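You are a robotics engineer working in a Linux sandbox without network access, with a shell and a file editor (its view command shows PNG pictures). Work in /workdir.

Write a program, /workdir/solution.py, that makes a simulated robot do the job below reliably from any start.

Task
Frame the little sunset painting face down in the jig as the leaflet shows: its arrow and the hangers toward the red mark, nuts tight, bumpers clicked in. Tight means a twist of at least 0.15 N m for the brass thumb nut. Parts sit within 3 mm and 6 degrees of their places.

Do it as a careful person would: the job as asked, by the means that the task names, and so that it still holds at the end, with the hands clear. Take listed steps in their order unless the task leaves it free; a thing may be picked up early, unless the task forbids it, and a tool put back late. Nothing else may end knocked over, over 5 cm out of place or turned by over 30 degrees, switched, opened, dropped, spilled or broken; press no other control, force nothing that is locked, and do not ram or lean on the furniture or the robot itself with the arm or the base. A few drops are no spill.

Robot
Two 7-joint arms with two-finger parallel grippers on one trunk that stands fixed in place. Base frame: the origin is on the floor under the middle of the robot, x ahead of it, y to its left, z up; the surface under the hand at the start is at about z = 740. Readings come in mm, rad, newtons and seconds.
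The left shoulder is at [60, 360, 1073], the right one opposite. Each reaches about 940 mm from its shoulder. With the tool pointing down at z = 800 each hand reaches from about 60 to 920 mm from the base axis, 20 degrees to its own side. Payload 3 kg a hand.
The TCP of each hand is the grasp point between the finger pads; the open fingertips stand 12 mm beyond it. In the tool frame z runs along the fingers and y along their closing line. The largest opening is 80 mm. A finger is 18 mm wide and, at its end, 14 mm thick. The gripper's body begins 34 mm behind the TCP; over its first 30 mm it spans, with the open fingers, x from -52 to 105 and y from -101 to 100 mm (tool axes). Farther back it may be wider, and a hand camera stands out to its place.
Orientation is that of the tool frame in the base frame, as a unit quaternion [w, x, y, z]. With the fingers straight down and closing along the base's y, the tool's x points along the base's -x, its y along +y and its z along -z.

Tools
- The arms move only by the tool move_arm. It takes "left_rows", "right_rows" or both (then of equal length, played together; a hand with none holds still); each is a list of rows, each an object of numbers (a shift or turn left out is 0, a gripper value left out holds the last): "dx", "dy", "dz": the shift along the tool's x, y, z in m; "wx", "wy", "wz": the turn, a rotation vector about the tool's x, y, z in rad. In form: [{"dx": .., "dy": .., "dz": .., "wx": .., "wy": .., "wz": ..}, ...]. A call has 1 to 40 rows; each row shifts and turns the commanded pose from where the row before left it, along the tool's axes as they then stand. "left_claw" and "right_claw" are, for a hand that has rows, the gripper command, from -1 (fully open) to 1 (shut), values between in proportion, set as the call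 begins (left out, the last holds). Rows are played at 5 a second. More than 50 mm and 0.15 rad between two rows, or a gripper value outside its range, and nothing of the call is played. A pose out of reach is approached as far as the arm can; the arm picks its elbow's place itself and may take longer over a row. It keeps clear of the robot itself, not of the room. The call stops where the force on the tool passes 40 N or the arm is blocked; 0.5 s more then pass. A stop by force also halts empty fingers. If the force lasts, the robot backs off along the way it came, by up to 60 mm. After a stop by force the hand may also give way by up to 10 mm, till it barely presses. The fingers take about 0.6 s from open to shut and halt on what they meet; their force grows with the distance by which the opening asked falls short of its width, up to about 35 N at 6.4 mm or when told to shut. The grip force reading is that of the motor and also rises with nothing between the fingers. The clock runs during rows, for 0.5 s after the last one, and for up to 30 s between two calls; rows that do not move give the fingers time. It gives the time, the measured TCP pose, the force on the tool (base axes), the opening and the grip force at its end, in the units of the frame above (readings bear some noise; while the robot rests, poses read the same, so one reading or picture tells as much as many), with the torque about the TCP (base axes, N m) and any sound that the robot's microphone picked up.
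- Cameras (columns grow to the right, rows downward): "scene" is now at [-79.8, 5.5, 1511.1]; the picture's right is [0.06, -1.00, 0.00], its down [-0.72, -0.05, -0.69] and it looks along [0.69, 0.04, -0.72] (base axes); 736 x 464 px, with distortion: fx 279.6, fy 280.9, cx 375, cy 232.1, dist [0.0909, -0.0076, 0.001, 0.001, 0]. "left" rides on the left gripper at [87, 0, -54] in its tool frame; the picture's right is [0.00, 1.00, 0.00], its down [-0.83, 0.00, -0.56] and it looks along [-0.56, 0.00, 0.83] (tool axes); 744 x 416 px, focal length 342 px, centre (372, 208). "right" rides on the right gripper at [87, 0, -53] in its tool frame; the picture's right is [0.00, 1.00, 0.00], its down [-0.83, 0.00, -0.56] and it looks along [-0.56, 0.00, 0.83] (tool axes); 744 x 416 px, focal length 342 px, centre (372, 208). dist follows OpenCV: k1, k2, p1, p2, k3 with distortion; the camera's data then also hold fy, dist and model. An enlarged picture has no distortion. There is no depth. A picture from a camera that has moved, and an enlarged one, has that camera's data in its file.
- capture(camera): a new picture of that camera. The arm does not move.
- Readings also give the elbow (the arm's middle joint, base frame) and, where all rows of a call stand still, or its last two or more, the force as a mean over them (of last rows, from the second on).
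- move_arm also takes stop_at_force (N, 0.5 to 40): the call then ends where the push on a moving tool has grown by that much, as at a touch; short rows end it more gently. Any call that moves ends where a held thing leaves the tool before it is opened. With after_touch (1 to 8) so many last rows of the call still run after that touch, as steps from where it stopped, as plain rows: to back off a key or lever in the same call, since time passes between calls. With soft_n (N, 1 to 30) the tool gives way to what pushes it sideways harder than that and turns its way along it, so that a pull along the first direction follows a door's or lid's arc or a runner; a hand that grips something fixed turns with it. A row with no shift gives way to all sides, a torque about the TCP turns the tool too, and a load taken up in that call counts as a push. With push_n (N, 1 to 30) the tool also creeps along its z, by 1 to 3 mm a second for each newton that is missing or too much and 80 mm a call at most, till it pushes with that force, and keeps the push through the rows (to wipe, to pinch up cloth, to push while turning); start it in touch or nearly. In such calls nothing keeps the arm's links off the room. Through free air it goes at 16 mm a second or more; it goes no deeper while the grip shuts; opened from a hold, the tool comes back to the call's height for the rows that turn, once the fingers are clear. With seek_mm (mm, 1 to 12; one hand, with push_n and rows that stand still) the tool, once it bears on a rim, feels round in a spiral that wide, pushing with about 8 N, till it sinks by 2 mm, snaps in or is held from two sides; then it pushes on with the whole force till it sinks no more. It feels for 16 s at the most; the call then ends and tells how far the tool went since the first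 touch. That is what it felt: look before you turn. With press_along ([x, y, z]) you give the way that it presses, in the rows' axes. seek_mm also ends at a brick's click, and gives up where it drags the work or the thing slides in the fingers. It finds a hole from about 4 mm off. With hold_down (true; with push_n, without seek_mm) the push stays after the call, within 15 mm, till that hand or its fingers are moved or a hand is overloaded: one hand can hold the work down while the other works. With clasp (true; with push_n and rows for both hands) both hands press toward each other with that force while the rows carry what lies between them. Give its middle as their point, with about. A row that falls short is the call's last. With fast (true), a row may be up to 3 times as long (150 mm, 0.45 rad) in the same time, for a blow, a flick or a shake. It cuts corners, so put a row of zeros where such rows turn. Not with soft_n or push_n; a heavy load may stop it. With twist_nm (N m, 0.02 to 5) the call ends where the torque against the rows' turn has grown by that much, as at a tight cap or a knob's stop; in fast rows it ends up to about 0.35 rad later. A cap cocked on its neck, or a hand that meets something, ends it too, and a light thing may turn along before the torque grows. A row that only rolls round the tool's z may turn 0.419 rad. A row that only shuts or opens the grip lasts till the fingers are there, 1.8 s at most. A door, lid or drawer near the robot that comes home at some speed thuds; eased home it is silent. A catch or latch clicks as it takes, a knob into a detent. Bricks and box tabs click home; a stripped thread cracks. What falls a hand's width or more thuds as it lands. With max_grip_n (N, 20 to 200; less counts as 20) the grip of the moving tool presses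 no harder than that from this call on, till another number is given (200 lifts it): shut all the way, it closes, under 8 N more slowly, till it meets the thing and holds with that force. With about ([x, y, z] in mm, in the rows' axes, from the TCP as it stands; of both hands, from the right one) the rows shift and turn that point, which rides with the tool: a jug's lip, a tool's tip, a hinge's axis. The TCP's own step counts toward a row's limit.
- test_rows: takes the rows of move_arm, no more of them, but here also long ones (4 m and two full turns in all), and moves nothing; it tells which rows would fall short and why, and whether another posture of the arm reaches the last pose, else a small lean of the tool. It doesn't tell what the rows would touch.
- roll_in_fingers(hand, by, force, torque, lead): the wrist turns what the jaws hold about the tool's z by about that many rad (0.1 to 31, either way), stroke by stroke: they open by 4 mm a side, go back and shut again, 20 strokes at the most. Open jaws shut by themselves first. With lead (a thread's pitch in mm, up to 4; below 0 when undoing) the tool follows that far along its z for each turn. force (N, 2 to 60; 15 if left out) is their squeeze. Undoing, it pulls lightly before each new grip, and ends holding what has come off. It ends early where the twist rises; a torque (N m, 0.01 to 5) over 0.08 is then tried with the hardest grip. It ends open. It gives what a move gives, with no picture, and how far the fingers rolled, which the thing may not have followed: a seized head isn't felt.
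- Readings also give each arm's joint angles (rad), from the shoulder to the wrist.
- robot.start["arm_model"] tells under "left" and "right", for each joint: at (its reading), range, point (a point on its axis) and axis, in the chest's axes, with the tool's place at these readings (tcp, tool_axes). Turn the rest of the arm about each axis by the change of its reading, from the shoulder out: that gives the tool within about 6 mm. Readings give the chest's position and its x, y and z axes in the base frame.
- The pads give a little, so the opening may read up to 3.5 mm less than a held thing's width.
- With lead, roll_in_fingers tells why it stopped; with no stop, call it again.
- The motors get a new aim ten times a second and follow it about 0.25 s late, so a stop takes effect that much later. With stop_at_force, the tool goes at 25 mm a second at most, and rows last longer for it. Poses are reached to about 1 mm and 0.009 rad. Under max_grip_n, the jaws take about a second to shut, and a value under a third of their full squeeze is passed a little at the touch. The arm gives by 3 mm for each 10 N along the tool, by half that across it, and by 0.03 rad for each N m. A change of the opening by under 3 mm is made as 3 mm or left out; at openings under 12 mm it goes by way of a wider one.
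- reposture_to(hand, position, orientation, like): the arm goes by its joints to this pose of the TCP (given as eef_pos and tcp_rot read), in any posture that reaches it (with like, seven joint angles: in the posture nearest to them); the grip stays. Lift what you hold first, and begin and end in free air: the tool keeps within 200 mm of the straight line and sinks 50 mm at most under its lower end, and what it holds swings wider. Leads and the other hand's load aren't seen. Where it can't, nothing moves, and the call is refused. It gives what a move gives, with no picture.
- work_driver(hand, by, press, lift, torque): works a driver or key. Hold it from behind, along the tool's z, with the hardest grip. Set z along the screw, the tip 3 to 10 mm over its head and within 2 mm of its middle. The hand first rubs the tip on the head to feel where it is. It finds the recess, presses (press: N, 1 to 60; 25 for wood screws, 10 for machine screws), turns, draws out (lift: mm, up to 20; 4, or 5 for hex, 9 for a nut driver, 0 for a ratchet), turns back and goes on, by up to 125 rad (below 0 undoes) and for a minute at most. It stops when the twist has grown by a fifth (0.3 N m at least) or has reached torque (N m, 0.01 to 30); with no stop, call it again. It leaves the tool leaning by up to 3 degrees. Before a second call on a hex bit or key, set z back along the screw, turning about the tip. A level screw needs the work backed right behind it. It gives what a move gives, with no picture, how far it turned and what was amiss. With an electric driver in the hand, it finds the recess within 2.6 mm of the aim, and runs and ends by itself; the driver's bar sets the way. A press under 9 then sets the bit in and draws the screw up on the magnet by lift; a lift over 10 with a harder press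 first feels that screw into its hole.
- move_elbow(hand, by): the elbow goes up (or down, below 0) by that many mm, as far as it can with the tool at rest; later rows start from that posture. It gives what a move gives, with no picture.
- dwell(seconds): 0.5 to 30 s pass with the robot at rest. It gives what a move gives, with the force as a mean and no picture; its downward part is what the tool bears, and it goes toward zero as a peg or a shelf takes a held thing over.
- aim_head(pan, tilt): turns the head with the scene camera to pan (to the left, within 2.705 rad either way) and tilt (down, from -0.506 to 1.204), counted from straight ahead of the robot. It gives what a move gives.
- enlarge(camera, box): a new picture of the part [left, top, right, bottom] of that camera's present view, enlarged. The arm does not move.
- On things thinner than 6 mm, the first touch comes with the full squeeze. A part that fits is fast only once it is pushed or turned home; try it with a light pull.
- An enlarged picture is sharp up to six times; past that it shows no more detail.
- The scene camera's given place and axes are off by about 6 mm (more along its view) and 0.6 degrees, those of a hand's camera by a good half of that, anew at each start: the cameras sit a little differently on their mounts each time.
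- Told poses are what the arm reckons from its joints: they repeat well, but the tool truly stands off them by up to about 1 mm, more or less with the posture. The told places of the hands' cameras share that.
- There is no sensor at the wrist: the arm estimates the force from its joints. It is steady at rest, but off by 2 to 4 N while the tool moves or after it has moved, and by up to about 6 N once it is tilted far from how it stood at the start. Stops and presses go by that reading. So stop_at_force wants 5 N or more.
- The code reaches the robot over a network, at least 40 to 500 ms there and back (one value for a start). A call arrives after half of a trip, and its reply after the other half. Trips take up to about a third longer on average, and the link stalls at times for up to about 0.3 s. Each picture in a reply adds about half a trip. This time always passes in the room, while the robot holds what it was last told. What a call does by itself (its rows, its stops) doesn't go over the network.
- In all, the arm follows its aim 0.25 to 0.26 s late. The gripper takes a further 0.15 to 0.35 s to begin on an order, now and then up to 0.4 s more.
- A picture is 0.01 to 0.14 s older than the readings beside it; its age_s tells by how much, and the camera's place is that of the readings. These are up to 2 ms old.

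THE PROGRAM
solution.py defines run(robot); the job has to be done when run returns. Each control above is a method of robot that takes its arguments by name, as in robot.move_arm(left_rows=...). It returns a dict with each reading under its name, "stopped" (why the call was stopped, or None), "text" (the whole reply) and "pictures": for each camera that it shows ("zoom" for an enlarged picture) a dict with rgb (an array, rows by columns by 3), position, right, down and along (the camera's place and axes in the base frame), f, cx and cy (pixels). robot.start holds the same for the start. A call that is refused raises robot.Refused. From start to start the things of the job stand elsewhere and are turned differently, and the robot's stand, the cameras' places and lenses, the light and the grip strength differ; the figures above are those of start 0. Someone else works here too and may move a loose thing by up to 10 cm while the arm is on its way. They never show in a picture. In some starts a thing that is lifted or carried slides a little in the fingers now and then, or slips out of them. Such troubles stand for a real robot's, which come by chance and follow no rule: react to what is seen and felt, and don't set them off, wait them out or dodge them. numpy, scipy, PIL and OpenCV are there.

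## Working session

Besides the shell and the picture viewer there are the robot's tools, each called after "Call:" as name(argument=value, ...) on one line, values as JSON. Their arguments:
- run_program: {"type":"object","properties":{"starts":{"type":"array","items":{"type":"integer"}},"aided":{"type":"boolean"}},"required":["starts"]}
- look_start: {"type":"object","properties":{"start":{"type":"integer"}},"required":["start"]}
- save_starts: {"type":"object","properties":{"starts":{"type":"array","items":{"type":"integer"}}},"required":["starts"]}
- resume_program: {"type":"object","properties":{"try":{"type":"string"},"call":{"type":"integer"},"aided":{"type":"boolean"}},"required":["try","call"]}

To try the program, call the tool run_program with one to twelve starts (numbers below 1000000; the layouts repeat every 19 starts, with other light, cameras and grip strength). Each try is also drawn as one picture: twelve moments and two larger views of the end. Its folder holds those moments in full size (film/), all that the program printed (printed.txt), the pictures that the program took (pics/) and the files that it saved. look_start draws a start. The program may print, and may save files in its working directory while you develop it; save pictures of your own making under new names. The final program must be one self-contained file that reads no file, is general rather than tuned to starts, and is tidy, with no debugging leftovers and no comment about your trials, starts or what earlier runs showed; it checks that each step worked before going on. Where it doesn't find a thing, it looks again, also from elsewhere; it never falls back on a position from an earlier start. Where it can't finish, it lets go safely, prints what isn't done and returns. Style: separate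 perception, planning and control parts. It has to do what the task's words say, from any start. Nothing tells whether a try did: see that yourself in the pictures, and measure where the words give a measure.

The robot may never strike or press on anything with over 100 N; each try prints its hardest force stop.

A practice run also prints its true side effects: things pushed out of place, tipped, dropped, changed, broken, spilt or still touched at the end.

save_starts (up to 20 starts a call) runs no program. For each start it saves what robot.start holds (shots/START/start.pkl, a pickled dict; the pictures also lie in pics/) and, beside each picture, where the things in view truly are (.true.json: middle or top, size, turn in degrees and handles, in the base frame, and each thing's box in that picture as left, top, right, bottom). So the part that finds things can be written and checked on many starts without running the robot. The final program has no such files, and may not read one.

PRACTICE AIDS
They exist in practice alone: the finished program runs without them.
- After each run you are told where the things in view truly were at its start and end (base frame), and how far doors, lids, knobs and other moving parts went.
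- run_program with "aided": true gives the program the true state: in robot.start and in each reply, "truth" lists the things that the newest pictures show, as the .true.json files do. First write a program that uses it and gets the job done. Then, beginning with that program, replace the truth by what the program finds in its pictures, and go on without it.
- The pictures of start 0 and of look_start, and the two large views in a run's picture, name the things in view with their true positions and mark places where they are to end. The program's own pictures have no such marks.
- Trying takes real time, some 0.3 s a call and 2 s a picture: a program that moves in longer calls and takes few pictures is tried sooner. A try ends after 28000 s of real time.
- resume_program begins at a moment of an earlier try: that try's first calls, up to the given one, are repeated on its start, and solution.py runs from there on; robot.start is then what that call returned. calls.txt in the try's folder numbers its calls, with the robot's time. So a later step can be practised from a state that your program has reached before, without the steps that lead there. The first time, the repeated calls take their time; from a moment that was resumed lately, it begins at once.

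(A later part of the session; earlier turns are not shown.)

```bash
cd /workdir; ls; ls src dev; wc -l src/*.py
```

```text
dev
pics
runs
shots
solution.py
src
start0
survey.py
survey.txt
dev:
ba.py
base0.py
build.sh
cal17.pkl
cal4.pkl
collect1.py
collect2.py
debug.py
lib.py
m_bar.py
m_fing.py
m_jig.py
m_jig2.py
m_nut.py
m_small.py
measure.py
mont.py
t_small.py
x1.py
x_survey.py

src:
a_geometry.py
b_shapes.py
c_parts.py
d_fit.py
e_detect.py
f_kinematics.py
g_plan.py
h_arm.py
i_moves.py
  102 src/a_geometry.py
  204 src/b_shapes.py
  171 src/c_parts.py
  293 src/d_fit.py
  268 src/e_detect.py
   74 src/f_kinematics.py
  148 src/g_plan.py
  127 src/h_arm.py
  123 src/i_moves.py
 1510 total
```

```bash
cd /workdir; cat src/a_geometry.py src/b_shapes.py
```

```text
import copy
import functools
import itertools
import math
from dataclasses import dataclass, field

import cv2
import numpy as np
from scipy import ndimage
from scipy.spatial import ConvexHull
from scipy.spatial.transform import Rotation

# =============================================================================
# Geometry. Lengths are in mm, angles in degrees, poses are 4 x 4 matrices.
# =============================================================================

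X, Y, Z = np.eye(3)


def unit(v):
    v = np.asarray(v, float)
    return v / np.maximum(np.linalg.norm(v, axis=-1, keepdims=True), 1e-12)


def shift(x=0.0, y=0.0, z=0.0):
    pose = np.eye(4)
    pose[:3, 3] = x, y, z
    return pose


def turn(axis, degrees):
    pose = np.eye(4)
    pose[:3, :3] = cv2.Rodrigues(unit(axis) * math.radians(degrees))[0]
    return pose


def from_axes(x, y, z, origin=(0, 0, 0)):
    pose = np.eye(4)
    pose[:3] = np.column_stack([x, y, z, origin])
    return pose


def nudge(step):
    """The pose made of a shift (mm) and a rotation vector (rad)."""
    pose = shift(*step[:3])
    pose[:3, :3] = cv2.Rodrigues(np.array(step[3:], float))[0]
    return pose


def step_of(pose):
    """The inverse of nudge."""
    return np.r_[pose[:3, 3], Rotation.from_matrix(pose[:3, :3]).as_rotvec()]


def inverse(pose):
    out = np.eye(4)
    out[:3, :3] = pose[:3, :3].T
    out[:3, 3] = -pose[:3, :3].T @ pose[:3, 3]
    return out


def carry(pose, points):
    return np.asarray(points, float) @ pose[:3, :3].T + pose[:3, 3]


def placed(pose, origin):
    """The pose with the same orientation at another origin."""
    out = pose.copy()
    out[:3, 3] = origin
    return out


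def raised(pose, height):
    return shift(z=height) @ pose


def angle_between(a, b):
    return math.degrees(math.acos(np.clip(unit(a) @ unit(b), -1, 1)))


def angle_apart(a, b):
    """The angle between the orientations of two poses."""
    return math.degrees(math.acos(np.clip((np.sum(a[:3, :3] * b[:3, :3]) - 1) / 2, -1, 1)))


def distance(a, b):
    return float(np.linalg.norm(a[:3, 3] - b[:3, 3]))


def heading(direction):
    return math.degrees(math.atan2(direction[1], direction[0]))


def swing(a, b):
    """The least turn that takes direction a to direction b."""
    axis = np.cross(a, b)
    if np.linalg.norm(axis) < 1e-9:
        axis = np.cross(a, X if abs(unit(a)[0]) < 0.9 else Y)
    return turn(axis, angle_between(a, b))


DOWN = turn(Y, 180)  # the tool pointing down, its camera toward the robot


# =============================================================================
# Shapes: convex solids for hiding and touching, and edges for matching pictures.
# =============================================================================

class Solid:
    """A convex solid, held as the planes that bound it."""

    def __init__(self, corners):
        self.corners = np.asarray(corners, float)
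        planes = ConvexHull(self.corners).equations
        self.planes = planes[np.unique(np.round(planes, 4), axis=0, return_index=True)[1]]
        self.middle = (self.corners.min(0) + self.corners.max(0)) / 2
        self.radius = np.linalg.norm(self.corners - self.middle, axis=1).max()

    def gap(self, points):
        """How far each point is outside at least; below zero it is inside."""
        return (self.planes[:, :3] @ points.T + self.planes[:, 3:]).max(0)

    def hides(self, points, eye):
        """Which points lie behind the solid as seen from eye."""
        rays = eye - points
        length2 = np.sum(rays * rays, axis=1)
        along = np.clip(np.sum((self.middle - points) * rays, axis=1) / length2, 0, 1)
        near = np.linalg.norm(points + along[:, None] * rays - self.middle, axis=1) < self.radius
        hidden = np.zeros(len(points), bool)
        if near.any():
            start = points[near] @ self.planes[:, :3].T + self.planes[:, 3] + 0.03
            rate = rays[near] @ self.planes[:, :3].T
            rate = np.where(np.abs(rate) < 1e-9, 1e-9, rate)
            cross = -start / rate
            enter = np.where(rate < 0, cross, 0).max(1)
            leave = np.where(rate > 0, cross, 1).min(1)
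            hidden[near] = np.minimum(leave, 1) > np.maximum(enter, 0)
        return hidden


def box_corners(x, y, z):
    return np.array(list(itertools.product(x, y, z)), float)


def rectangle(x, y):
    return np.array([(x[0], y[0]), (x[1], y[0]), (x[1], y[1]), (x[0], y[1])], float)


def circle(radius, x=0.0, y=0.0, sides=32):
    angles = np.arange(sides) * 2 * np.pi / sides
    fair = radius * (1 + (np.pi / sides) ** 2 / 3)
    return np.c_[x + fair * np.cos(angles), y + fair * np.sin(angles)]


def ring(outline, z):
    """An outline as points in space, counter-clockwise from above."""
    outline = np.asarray(outline, float)
    ahead = np.roll(outline, -1, axis=0)
    if np.sum(outline[:, 0] * ahead[:, 1] - outline[:, 1] * ahead[:, 0]) < 0:
        outline = outline[::-1]
    return np.c_[outline, np.full(len(outline), z)]


class Shape:
    """A rigid thing. Each edge knows its two faces, how round it is, and
    whether it shows only as an outline (on a curved wall)."""

    def __init__(self, spacing):
        self.spacing = spacing
        self.solids = []
        self.edges = []

    def edge(self, a, b, face1, face2, rounding=0.0, smooth=False, weight=1.0):
        self.edges.append(np.r_[a, b, face1, face2, rounding, smooth, weight])

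    def solid(self, corners, pose=np.eye(4)):
        self.solids.append(Solid(carry(pose, corners)))

    def loft(self, rings, pose=np.eye(4), rounding=0.0, smooth=False, pieces=None, rims=None):
        """A body through rings that lie above one another. rims weighs each ring's edges."""
        rings = [carry(pose, r) for r in rings]
        count, up = len(rings[0]), pose[:3, 2]
        walls = [unit(np.cross(np.roll(low, -1, axis=0) - low, high - low))
                 for low, high in zip(rings, rings[1:])]
        faces = [np.tile(-up, (count, 1))] + walls + [np.tile(up, (count, 1))]
        for k, points in enumerate(rings):
            weight = 1.0 if rims is None else rims[k]
            for i in range(count):
                if weight:
                    self.edge(points[i], points[(i + 1) % count], faces[k][i], faces[k + 1][i],
                              rounding, weight=weight)
                if k + 1 < len(rings):
                    self.edge(points[i], rings[k + 1][i], walls[k][i - 1], walls[k][i],
                              0.0 if smooth else rounding, smooth)
        for piece in pieces or [range(count)]:
            self.solid(np.vstack([points[list(piece)] for points in rings]))

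    def prism(self, outline, z, **options):
        self.loft([ring(outline, z[0]), ring(outline, z[1])], **options)

    def lathe(self, profile, x=0.0, y=0.0, sides=32, **options):
        self.loft([ring(circle(r, x, y, sides), z) for r, z in profile], smooth=True, **options)

    def mark(self, outline, z, face=Z, weight=1.0):
        """An outline that lies flat in a face: a print, or the rim of a hole."""
        points = ring(outline, z)
        for a, b in zip(points, np.roll(points, -1, axis=0)):
            self.edge(a, b, face, face, weight=weight)

    def finish(self):
        """Spreads sample points along the edges."""
        self.edges = edges = np.array(self.edges).reshape(-1, 15)
        lengths = np.linalg.norm(edges[:, 3:6] - edges[:, :3], axis=1)
        counts = np.maximum(1, np.round(lengths / self.spacing)).astype(int)
        self.owner = np.repeat(np.arange(len(edges)), counts)
        self.share = np.concatenate([(np.arange(n) + 0.5) / n for n in counts] or [[]])
        self.lay_samples(edges)
        self.corners = np.vstack([s.corners for s in self.solids])
        self.low, self.high = self.corners.min(0), self.corners.max(0)
        self.middle = (self.low + self.high) / 2
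        self.radius = np.linalg.norm(self.corners - self.middle, axis=1).max()
        points = np.vstack([self.corners, self.sharp_points])
        self.feelers = points[np.unique(np.round(points / 1.5), axis=0, return_index=True)[1]]
        return self

    def lay_samples(self, edges):
        rows = edges[self.owner]
        span = rows[:, 3:6] - rows[:, :3]
        self.tangents = unit(span)
        self.face1, self.face2 = rows[:, 6:9], rows[:, 9:12]
        self.bisectors = unit(self.face1 + self.face2)
        self.rounding, self.smooth = rows[:, 12], rows[:, 13] > 0
        self.sharp_points = rows[:, :3] + self.share[:, None] * span
        inset = self.rounding / np.sum(self.bisectors * self.face1, axis=1)
        self.cores = self.sharp_points - inset[:, None] * self.bisectors
        pitch = np.linalg.norm(span, axis=1) / np.bincount(self.owner)[self.owner]
        self.weights = rows[:, 14] * np.minimum(1.0, pitch / self.spacing)

    def hides(self, points, eye):
        hidden = np.zeros(len(points), bool)
        for solid in self.solids:
            hidden |= solid.hides(points, eye)
        return hidden

    def edge_points(self, eye):
        """Where the samples seem to lie from eye, which of them face it, and which are outline."""
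        sight = unit(eye - self.cores)
        front1 = np.sum(sight * self.face1, axis=1) > 0
        front2 = np.sum(sight * self.face2, axis=1) > 0
        outline = front1 != front2
        grazing = unit(np.cross(sight, self.tangents))
        grazing *= np.sign(np.sum(grazing * self.bisectors, axis=1))[:, None]
        points = self.cores + self.rounding[:, None] * np.where(outline[:, None], grazing, self.bisectors)
        return points, outline | (front1 & ~self.smooth), outline

    def visible(self, eye):
        """The samples that show from eye: their numbers, places and whether they are outline."""
        points, facing, outline = self.edge_points(eye)
        chosen = np.flatnonzero(facing)
        chosen = chosen[~self.hides(self.sharp_points[chosen], eye)]
        return chosen, points[chosen], outline[chosen]


@dataclass(eq=False)
class Body:
    """A shape at a pose."""
    shape: Shape
    pose: np.ndarray

    @property
    def middle(self):
        return carry(self.pose, self.shape.middle)

    def hides(self, points, eye):
        local = inverse(self.pose)
        return self.shape.hides(carry(local, points), carry(local, eye))

    @property
    def corners(self):
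        return carry(self.pose, self.shape.corners)

    @property
    def inner(self):
        """Points well inside the body."""
        return carry(self.pose, self.shape.middle + 0.7 * (self.shape.feelers - self.shape.middle))

    def overlaps(self, other):
        """Whether a good part of this body lies within the other."""
        inner = carry(inverse(other.pose), self.inner)
        return np.mean(np.any([solid.gap(inner) < 0 for solid in other.shape.solids], axis=0)) > 0.2

    def gap(self, points, beyond=30.0):
        """The least distance of points from the body, or beyond if they are all farther."""
        local, least = carry(inverse(self.pose), points), beyond
        local = local[np.all((local > self.shape.low - beyond) & (local < self.shape.high + beyond), axis=1)]
        if len(local):
            least = min(least, *(solid.gap(local).min() for solid in self.shape.solids))
        return least

    def clearance(self, other, beyond=30.0):
        if np.linalg.norm(self.middle - other.middle) > self.shape.radius + other.shape.radius + beyond:
            return beyond
        return min(self.gap(carry(other.pose, other.shape.feelers), beyond),
                   other.gap(carry(self.pose, self.shape.feelers), beyond))
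```

```bash
cd /workdir; cat src/c_parts.py src/d_fit.py
```

```text
# =============================================================================
# The kit and the hand. A part's z points up once it is built in.
# =============================================================================

SIDEWAYS = from_axes(X, Z, -Y)  # lays an outline drawn in x and z out along y
JIG_THICKNESS = 12.0
FRAME_HALF = np.array([90.0, 115.5])
BAR_WIDTH, BAR_HEIGHT, LIP_HEIGHT = 25.9, 20.2, 4.2
STUD_INSET, STUD_TOP = 12.9, 41.0
POCKET_INSET = 21.5  # from the frame's corner along the mitre
HOLE_OFFSET = 62.0
PAINTING_HALF, PAINTING_THICKNESS = np.array([63.5, 89.0]), 16.0
FINGER_TIP = 10.5


def jig_shape():
    """Origin in the middle of the felt, x toward the red mark."""
    shape = Shape(4)
    shape.prism(rectangle((-120.2, 120.2), (-145.3, 145.3)), (-JIG_THICKNESS, 0), rounding=1, rims=(0.1, 1))
    shape.mark(rectangle((-90.6, 90.6), (-116.2, 116.2)), 0)
    shape.mark([(100, -14.2), (117.2, 0), (100, 14.2)], 0, weight=3)
    for sx, sy in itertools.product((-1, 1), repeat=2):
        for inner, sign, span, pose in ((91.0, sx, (-sy * 71.2, -sy * 133.9), SIDEWAYS),
                                        (116.55, sy, (sx * 50.6, sx * 91), from_axes(Y, Z, X))):
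            profile = np.array([(0, 0), (17.5, 0), (17.5, 12.8), (3, 12.8), (0, 8)]) + (inner, 0)
            shape.prism(profile * (sign, 1), sorted(span), pose=pose)
        shape.mark(circle(3.8, sx * 100.5, sy * 126.1, 16), 13.3)
    return shape.finish()


def bar_shape(half, holes=False, hangers=False):
    """Origin in the middle of the outer lower edge, y toward the inside of the frame."""
    shape = Shape(2.5)
    corner, along, into = np.array([half, 0]), unit([-1, 1]), unit([-1, -1])
    pocket = corner + along * POCKET_INSET
    end = np.array([corner, pocket - 3.86 * along, pocket - 6.56 * along + 11.15 * into,
                    pocket + 6.56 * along + 11.15 * into, pocket + 3.86 * along, corner + (-BAR_WIDTH, BAR_WIDTH)])
    shape.prism(np.vstack([end, end[::-1] * (-1, 1)]), (LIP_HEIGHT, BAR_HEIGHT), rims=(0.3, 1))
    shape.prism([(half, 0), (half - 32, 32), (32 - half, 32), (-half, 0)], (0, LIP_HEIGHT),
                rounding=1, rims=(1, 0.3))
    shape.lathe([(2.5, BAR_HEIGHT), (2.5, STUD_TOP - 2), (1.2, STUD_TOP)], 0, STUD_INSET, 12, rims=(1, 0, 0.5))
    for side in (-1, 1):
        if holes:
            shape.mark(circle(7.27, side * HOLE_OFFSET, STUD_INSET), BAR_HEIGHT)
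        if hangers:
            shape.solid(box_corners((side * 52, side * 72), (3, 23), (BAR_HEIGHT, BAR_HEIGHT + 5)))
    return shape.finish()


def peg_shape():
    shape = Shape(1)
    shape.prism([(0, -3.2), (11, -6), (11, 6), (0, 3.2), (-11, 6), (-11, -6)], (-6.5, 6.5),
                rounding=0.4, pieces=((0, 1, 2, 3), (3, 4, 5, 0)))
    return shape.finish()


def clip_shape():
    """Origin under the hole, x toward the long end."""
    shape = Shape(1)
    shape.prism(rectangle((-16.7, 25.3), (-7, 7)), (0, 5.7), rounding=0.4)
    shape.prism([(-16.7, 0), (-16.7, -5.3), (-14.9, -5.3), (-13.6, -2), (-13.6, 0)], (-7, 7),
                pose=SIDEWAYS, rounding=0.3)
    shape.mark(circle(3, sides=16), 5.7, weight=2)
    shape.mark(circle(3, sides=16), 0, -Z, weight=2)
    return shape.finish()


def nut_shape():
    """Origin under the boss."""
    shape = Shape(1)
    shape.lathe([(10.3, 3.2), (10.9, 3.8), (10.9, 10.4), (10.3, 11)], rims=(1, 0.3, 0.3, 1))
    shape.lathe([(4.75, 0), (5.35, 0.6), (5.35, 3.2)], sides=24, rims=(1, 0.3, 0.5))
    shape.mark(circle(2.86, sides=16), 11, weight=2)
    shape.mark(circle(3.46, sides=16), 0, -Z, weight=2)
    return shape.finish()


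def bumper_shape():
    shape = Shape(1)
    shape.lathe([(6, -8.5), (7, -7.5), (7, 7.5), (6, 8.5)], sides=24, rims=(1, 0.3, 0.3, 1))
    return shape.finish()


def painting_shape():
    """Origin in the middle of the painted face, z toward its back, x along the arrow."""
    shape = Shape(4)
    shape.prism(rectangle(*np.outer(PAINTING_HALF, (-1, 1))), (0, PAINTING_THICKNESS), rounding=0.6)
    return shape.finish()


def rack_shape():
    shape = Shape(3)
    shape.prism(rectangle((-60, 60), (-50, 50)), (0, 8), rounding=0.5)
    for side in (-1, 1):
        shape.prism(rectangle((-56, 56), (side * 36.3, side * 46.7)), (8, 32), rounding=0.5, rims=(0.5, 1))
    return shape.finish()


def board_shape():
    shape = Shape(4)
    shape.prism(rectangle((-75, 75), (-125, 125)), (0, 8), rounding=1, rims=(0.3, 1))
    shape.prism(rectangle((38, 60), (-70, 115)), (8, 16), rounding=0.5, rims=(0.5, 1))
    return shape.finish()


def leaflet_shape():
    """Origin in the middle of the foot, x up the sheet."""
    shape = Shape(6)
    shape.prism(rectangle((0, 306), (-214.5, 214.5)), (-8, 0), rims=(0, 1))
    for x in (7.5, 96.5, 185, 274):
        shape.edge((x, -205, 0), (x, 205, 0), Z, Z)
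    for x, y in ((7.5, -205), (96.5, -102.5), (7.5, 0), (96.5, 102.5), (7.5, 205)):
        shape.edge((x, y, 0), (274, y, 0), Z, Z)
    shape.mark(rectangle((11, 80.5), (-144.5, -60.5)), 0, weight=3)
    return shape.finish()


@functools.lru_cache(maxsize=None)
def finger_shape(opening, margin=0.0):
    """Both fingers in the tool's frame, grown by a margin."""
    shape = Shape(1.5)
    half, tip = 8.4 + margin, FINGER_TIP + margin
    corner = [(half - 2.6 + 2.6 * math.cos(a), tip - 2.6 + 2.6 * math.sin(a)) for a in np.radians([0, 30, 60, 90])]
    pad = [(half, -6.5), *corner, *[(-x, z) for x, z in corner[::-1]], (-half, -6.5)]
    for side in (-1, 1):
        def span(inner, outer):
            return side * (opening / 2 + np.array([inner - margin, outer + margin]))
        shape.loft([ring(pad, y) for y in sorted(-span(-0.2, 14.5))], pose=SIDEWAYS, smooth=True)
        shape.loft([ring(rectangle((-half - 3.1, half + 3.1), span(22.3, 30.2)), -33),
                    ring(rectangle((-half - 0.35, half + 0.35), span(7.85, 15.5)), -6.5)], rims=(0, 1))
    return shape.finish()


def palm_shape():
    """The gripper's body with camera and wrist, in the tool's frame."""
    shape = Shape(4)
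    shape.loft([ring(rectangle((-27, 27), (-101, 101)), -98), ring(rectangle((-22, 22), (-101, 101)), -46),
                ring(rectangle((-15, 15), (-98, 98)), -33)])
    shape.prism(rectangle((-53, -20), (-22, 22)), (-82, -45))
    shape.prism([(20, -82), (85, -82), (105, -67), (85, -45), (67, -58), (20, -70)], (-19, 19), pose=SIDEWAYS)
    shape.prism(circle(50, sides=8), (-240, -98))
    return shape.finish()


JIG, RACK, BOARD, LEAFLET, PALM = jig_shape(), rack_shape(), board_shape(), leaflet_shape(), palm_shape()
HANGER_BAR = bar_shape(FRAME_HALF[1], hangers=True)
DRILLED_BAR = bar_shape(FRAME_HALF[1], holes=True)
SHORT_BAR = bar_shape(FRAME_HALF[0])
PEG, CLIP, NUT, BUMPER, PAINTING = peg_shape(), clip_shape(), nut_shape(), bumper_shape(), painting_shape()
BARS = (HANGER_BAR, DRILLED_BAR, SHORT_BAR)
NAMES = {HANGER_BAR: "hanger bar", DRILLED_BAR: "drilled bar", SHORT_BAR: "short bar", PEG: "peg", CLIP: "clip",
         NUT: "nut", BUMPER: "bumper", PAINTING: "painting", RACK: "rack", BOARD: "board", JIG: "jig",
         LEAFLET: "leaflet"}
CAMERA = from_axes(Y, unit([-0.8267, 0, -0.5627]), unit([-0.5627, 0, 0.8267]), (86.6, 0, -54))  # in the tool's frame

# The ways in which a small part can lie: how it is tipped, and the headings that tell it apart.
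LIES = {
    PEG: [(tip, range(0, 180, 12)) for tip in (np.eye(4), turn(X, 90), turn(Y, 90))],
    CLIP: [(tip, range(0, 360, 8)) for tip in (turn(Y, 7), turn(X, 180), turn(X, 90), turn(X, -90))],
    NUT: [(np.eye(4), [0]), (turn(X, 180), [0])] + [(turn(Y, a), range(0, 360, 30)) for a in (30, 55, 90)],
    BUMPER: [(np.eye(4), [0]), (turn(Y, 90), range(0, 180, 15))],
}


def set_down(shape, attitude, spot):
    """The body in an attitude with its middle over a spot and its lowest point on it."""
    corners = carry(placed(attitude, (0, 0, 0)), shape.corners)
    middle = attitude[:3, :3] @ shape.middle
    return Body(shape, placed(attitude, np.asarray(spot) - (middle[0], middle[1], corners[:, 2].min())))




# =============================================================================
# Perception: pictures, and fitting shapes to the edges in them.
# =============================================================================

class View:
    """One picture without distortion, with the pose of its camera."""

    def __init__(self, picture, mount, opening):
        self.rgb = picture["rgb"].astype(np.float32)
        self.image = cv2.GaussianBlur(self.rgb, (0, 0), 0.7)
        self.size = np.array(self.rgb.shape[1::-1])
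        self.focal = picture["f"]
        self.centre = np.array([picture["cx"], picture["cy"]]) - 0.5
        left, _, right = np.linalg.svd(np.column_stack([picture["right"], picture["down"], picture["along"]]))
        self.told = from_axes(*(left @ right).T, picture["position"])
        self.mount = mount
        self.opening = opening  # of the fingers, which hide a part of the picture

    @property
    def pose(self):
        return self.told @ self.mount.correction

    @property
    def tool(self):
        return self.told @ self.mount.tool

    @property
    def screens(self):
        return [] if self.opening is None else [Body(finger_shape(round(self.opening), 1.0), self.tool)]

    @property
    def eye(self):
        return self.pose[:3, 3]

    def project(self, points):
        local = carry(inverse(self.pose), points)
        return self.focal * local[..., :2] / np.maximum(local[..., 2:], 1.0) + self.centre

    def rays(self, pixels):
        flat = (np.asarray(pixels, float) - self.centre) / self.focal
        return np.concatenate([flat, np.ones_like(flat[..., :1])], axis=-1) @ self.pose[:3, :3].T

    def onto(self, pixels, height):
        """Where pixels meet a level plane."""
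        rays = self.rays(pixels)
        return self.eye + rays * ((height - self.eye[2]) / np.minimum(rays[..., 2:], -1e-3))

    def scale(self, points):
        """Pixels per mm at points."""
        return self.focal / np.maximum((points - self.eye) @ self.pose[:3, 2], 1.0)

    def shows(self, points, margin=3, screens=()):
        """Which points are in the picture and not behind something."""
        pixels = self.project(points)
        shown = np.all((pixels > margin) & (pixels < self.size - 1 - margin), axis=1)
        shown &= (points - self.eye) @ self.pose[:3, 2] > 20
        for body in (*self.screens, *screens):
            if shown.any():
                shown[shown] = ~body.hides(points[shown], self.eye)
        return shown

    def white(self):
        """The colour of the bright grey things in the picture."""
        pixels = self.image[::4, ::4].reshape(-1, 3)
        grey = pixels[pixels.min(1) > 0.72 * pixels.max(1)]
        if len(grey) < 50:
            return np.full(3, 220.0)
        return np.median(grey[grey.min(1) >= np.percentile(grey.min(1), 80)], axis=0)

    @property
    def balanced(self):
        return self.image / self.white.astype(np.float32)

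    def tints(self, points):
        """The colours at points, as shares of white."""
        return self.colours(self.project(points)) / self.white

    def colours(self, pixels):
        pixels = np.asarray(pixels, np.float32)
        if pixels.size == 0:
            return np.zeros(pixels.shape[:-1] + (3,), np.float32)
        grid = pixels.reshape(len(pixels), -1, 2)
        found = cv2.remap(self.image, grid, None, cv2.INTER_LINEAR, borderMode=cv2.BORDER_REPLICATE)
        return found.reshape(pixels.shape[:-1] + (3,))


class Mount:
    """Where a camera and the tool that carries it truly are, seen from the camera's told pose."""

    def __init__(self):
        self.correction = np.eye(4)
        self.tool = inverse(CAMERA)


class Trace:
    """The edges of a body as one view should show them."""

    def __init__(self, view, body, screens=()):
        self.view, self.body = view, body
        chosen, local, outline = body.shape.visible(carry(inverse(body.pose), view.eye))
        shown = view.shows(carry(body.pose, local), screens=screens)
        self.chosen, self.local, self.outline = chosen[shown], local[shown], outline[shown]
        self.points = carry(body.pose, self.local)
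        self.pixels = view.project(self.points)
        ahead = view.project(self.points + 0.1 * body.shape.tangents[self.chosen] @ body.pose[:3, :3].T)
        self.scale = view.scale(self.points)
        seen_length = np.linalg.norm(ahead - self.pixels, axis=1) / (0.1 * self.scale)
        self.along = unit(ahead - self.pixels)
        self.across = self.along[:, ::-1] * (-1, 1)
        self.weights = body.shape.weights[self.chosen] * np.minimum(1.0, seen_length)

    def search(self, reach_mm):
        """For each sample, the offset in pixels of the likeliest edge, and its contrast."""
        if not len(self.pixels):
            return np.zeros(0), np.zeros(0)
        reach = np.clip(reach_mm * self.scale, 1.5, 45)
        steps = np.arange(-math.ceil(reach.max()) - 2, math.ceil(reach.max()) + 3)
        lines = self.pixels[:, None] + steps[None, :, None] * self.across[:, None]
        width = np.clip(0.4 * self.body.shape.spacing * self.scale, 1.0, 5.0)[:, None] * self.along
        profile = sum(self.view.colours(lines + k * width[:, None]) for k in (-1, -0.5, 0, 0.5, 1)) / 5
        slope = np.linalg.norm(profile[:, 2:] - profile[:, :-2], axis=2)
        contrast = slope / (profile[:, 1:-1].mean(2) + 25)
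        before, here, after = slope[:, :-2], slope[:, 1:-1], slope[:, 2:]
        offsets = steps[2:-2] + 0.5 * (before - after) / np.minimum(before - 2 * here + after, -1e-6)
        peaks = (here >= before) & (here > after) & (np.abs(offsets) <= reach[:, None])
        merit = np.where(peaks, np.sqrt(contrast[:, 1:-1]), 0)
        merit *= np.exp(-0.5 * np.minimum((offsets / reach[:, None]) ** 2, 4) * 1.5)
        best = (np.arange(len(merit)), merit.argmax(1))
        found = merit[best] > 0
        return np.where(found, offsets[best], 0), np.where(found, contrast[:, 1:-1][best], 0)

    def pull(self):
        """How each sample's pixel moves across its edge when its point moves in the base frame."""
        pose = self.view.pose
        flat = (self.pixels - self.view.centre) / self.view.focal
        local = np.c_[self.across, -np.sum(self.across * flat, axis=1)] * self.scale[:, None]
        return local @ pose[:3, :3].T

    def body_slopes(self):
        pull = self.pull() @ self.body.pose[:3, :3]
        return np.c_[pull, np.cross(self.local, pull)]

    def camera_slopes(self):
        pose = self.view.pose
        pull = self.pull() @ pose[:3, :3]
        return -np.c_[pull, np.cross(carry(inverse(pose), self.points), pull)]

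    def trust(self, offsets, contrast, reach_mm):
        """The weight of each found edge in a fit, in 1 / pixels squared."""
        spread = np.maximum(0.45 * reach_mm * self.scale, 0.6)
        firm = np.clip((contrast - 0.02) / 0.12, 0, 1)
        return self.weights * firm / (1 + (offsets / spread) ** 2) / (0.5 + (0.15 * self.scale) ** 2)

    def agreement(self):
        """The length of the edges that show where they should, and of those that should show,
        each spread over the directions across them."""
        offsets, contrast = self.search(0.9)
        near = np.exp(-0.5 * (offsets / np.hypot(0.3 * self.scale, 0.5)) ** 2)
        lengths = self.weights * self.body.shape.spacing * np.where(self.outline, 1.0, 0.6)
        across = unit(self.pull()[:, :2])
        shown = lengths * near * np.clip((contrast - 0.025) / 0.06, 0, 1)
        return [(across.T * weights) @ across for weights in (shown, lengths)]


@dataclass
class Prior:
    """What is known of a pose beforehand: its spread along and about some axes, in mm and degrees."""
    pose: np.ndarray
    along: tuple = (30, 30, 30)
    about: tuple = (30, 30, 30)
    axes: np.ndarray = field(default_factory=lambda: np.eye(3))

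    def terms(self, body):
        """The normal equations that pull a step of the body toward the prior."""
        rotation, middle = body.pose[:3, :3], body.shape.middle
        error = np.r_[body.middle - carry(self.pose, middle),
                      Rotation.from_matrix(rotation @ self.pose[:3, :3].T).as_rotvec()]
        slopes = np.kron(np.eye(2), rotation)
        slopes[:3, 3:] = rotation @ np.cross(np.eye(3), middle).T
        whiten = np.kron(np.eye(2), self.axes.T) / np.r_[self.along, np.radians(self.about)][:, None]
        slopes = whiten @ slopes
        return slopes.T @ slopes, -slopes.T @ whiten @ error


def lying(pose, height=0.3):
    """The prior of a thing that lies on a level surface."""
    return Prior(pose, (50, 50, height), (0.02, 0.02, 60))


@dataclass
class Match:
    """A body fitted to views. support is the share of its edges that show, evidence their length in mm."""
    body: Body
    support: float
    evidence: float
    balance: float
    supports: np.ndarray
    slacks: np.ndarray

    @property
    def merit(self):
        return self.evidence * self.support ** 2


def fit(body, views, reaches, prior=None, screens=(), play=0.3, mounts=(), slacks=None):
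    """Moves a copy of body, and the given mounts, till its edges lie on those in the views.
    Each view has a slack of about play mm, as the arm is not quite where it tells."""
    body, prior = Body(body.shape, body.pose), prior or Prior(body.pose)
    first = 6 + 6 * len(mounts)
    slacks = np.zeros((len(views), 3)) if slacks is None else np.array(slacks)

    def traces():
        return [Trace(view, Body(body.shape, shift(*slack) @ body.pose), screens) for view, slack in zip(views, slacks)]

    for reach in reaches:
        normal = np.diag(np.r_[np.zeros(6), np.tile([1 / 25] * 3 + [1e4] * 3, len(mounts)),
                               np.full(slacks.size, 1 / play ** 2)])
        right = -np.diag(normal) * np.concatenate(
            [np.zeros(6), *(step_of(mount.correction) for mount in mounts), slacks.ravel()])
        normal[:6, :6], right[:6] = prior.terms(body)
        for k, trace in enumerate(traces()):
            offsets, contrast = trace.search(reach)
            slopes = np.zeros((len(offsets), len(right)))
            slopes[:, :6] = trace.body_slopes()
            slopes[:, first + 3 * k:first + 3 * k + 3] = trace.pull()
            if trace.view.mount in mounts:
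                slopes[:, 6 + 6 * mounts.index(trace.view.mount):][:, :6] = trace.camera_slopes()
            weighted = slopes.T * trace.trust(offsets, contrast, reach)
            normal += weighted @ slopes
            right += weighted @ offsets
        step = np.linalg.solve(normal, right)
        body.pose = body.pose @ nudge(step[:6])
        for k, mount in enumerate(mounts):
            mount.correction = mount.correction @ nudge(step[6 + 6 * k:12 + 6 * k])
        slacks += step[first:].reshape(-1, 3)
    tallies = np.array([trace.agreement() for trace in traces()]) + 1e-6 * np.eye(2) * [[[[0]], [[1]]]]
    shown, expected = np.trace(tallies, axis1=2, axis2=3).T
    shares = np.linalg.eigvals(np.linalg.solve(*tallies.sum(0)[::-1])).real
    return Match(body, shown.sum() / expected.sum(), shown.sum(), shares.min() / max(shares.max(), 1e-6),
                 shown / expected, slacks)


class EdgeField:
    """How strongly a square of a view shows an edge in each of eight directions."""

    def __init__(self, view, point, radius, density):
        scale = view.scale(point)
        self.zoom = min(1.0, density / scale)
        self.half = math.ceil(radius * scale * self.zoom) + 2
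        self.centre = view.project(point)
        size = 2 * self.half + 1
        source = cv2.GaussianBlur(view.rgb, (0, 0), 0.7 / self.zoom) if self.zoom < 0.9 else view.image
        warp = np.c_[np.eye(2) * self.zoom, self.half - self.zoom * self.centre]
        patch = cv2.warpAffine(source, warp, (size, size), borderMode=cv2.BORDER_REPLICATE)
        dx, dy = (cv2.Sobel(patch, cv2.CV_32F, *order, scale=0.25) for order in ((1, 0), (0, 1)))
        xx, xy, yy = (np.sum(a * b, axis=2) for a, b in ((dx, dx), (dx, dy), (dy, dy)))
        slopes = np.array([np.sqrt(np.maximum(c * c * xx + 2 * c * s * xy + s * s * yy, 0))
                           for c, s in circle(1, sides=16)[:8].tolist()]) / (patch.mean(2) + 25)
        strength = np.clip((slopes - 1.5 * np.roll(slopes, 4, axis=0) - 0.01) / 0.12, 0, 1) ** 0.7
        self.strength = np.array([cv2.GaussianBlur(layer, (0, 0), 0.6) for layer in strength]).ravel()
        self.size = size

    def scores(self, trace, shifts):
        """The mean strength under a trace for each shift of it, in pixels of this field."""
        keep = slice(None, None, 1 + len(trace.pixels) // 160)
        x, y = np.round((trace.pixels[keep] - self.centre) * self.zoom + self.half).astype(int).T
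        layer = np.round(np.arctan2(*trace.across[keep].T[::-1]) * 8 / np.pi).astype(int) % 8
        places = ((layer * self.size + y) * self.size + x)[:, None] + shifts @ (1, self.size)
        weights = trace.weights[keep] * np.where(trace.outline[keep], 1.0, 0.6)
        return weights @ self.strength.take(places, mode="clip") / (weights.sum() + 3)


def hunt(view, bodies, reach, screens=(), density=2.0):
    """Slides each body level, by up to reach mm, to where its edges show best.
    Returns pairs of score and body, the best first."""
    point = np.mean([body.middle for body in bodies], axis=0)
    radius = max(1.15 * body.shape.radius + np.linalg.norm(body.middle - point) for body in bodies)
    edges = EdgeField(view, point, radius + reach, density)
    span = math.ceil(reach * view.scale(point) * edges.zoom)
    shifts = np.argwhere(np.hypot(*np.mgrid[-span:span + 1, -span:span + 1]) <= span) - span
    found = []
    for body in bodies:
        trace = Trace(view, body, screens)
        scores = edges.scores(trace, shifts)
        middle = body.middle
        offset = view.onto(view.project(middle) + shifts[scores.argmax()] / edges.zoom, middle[2]) - middle
        found.append((scores.max(), Body(body.shape, shift(*offset) @ body.pose)))
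    return sorted(found, key=lambda pair: -pair[0])
```

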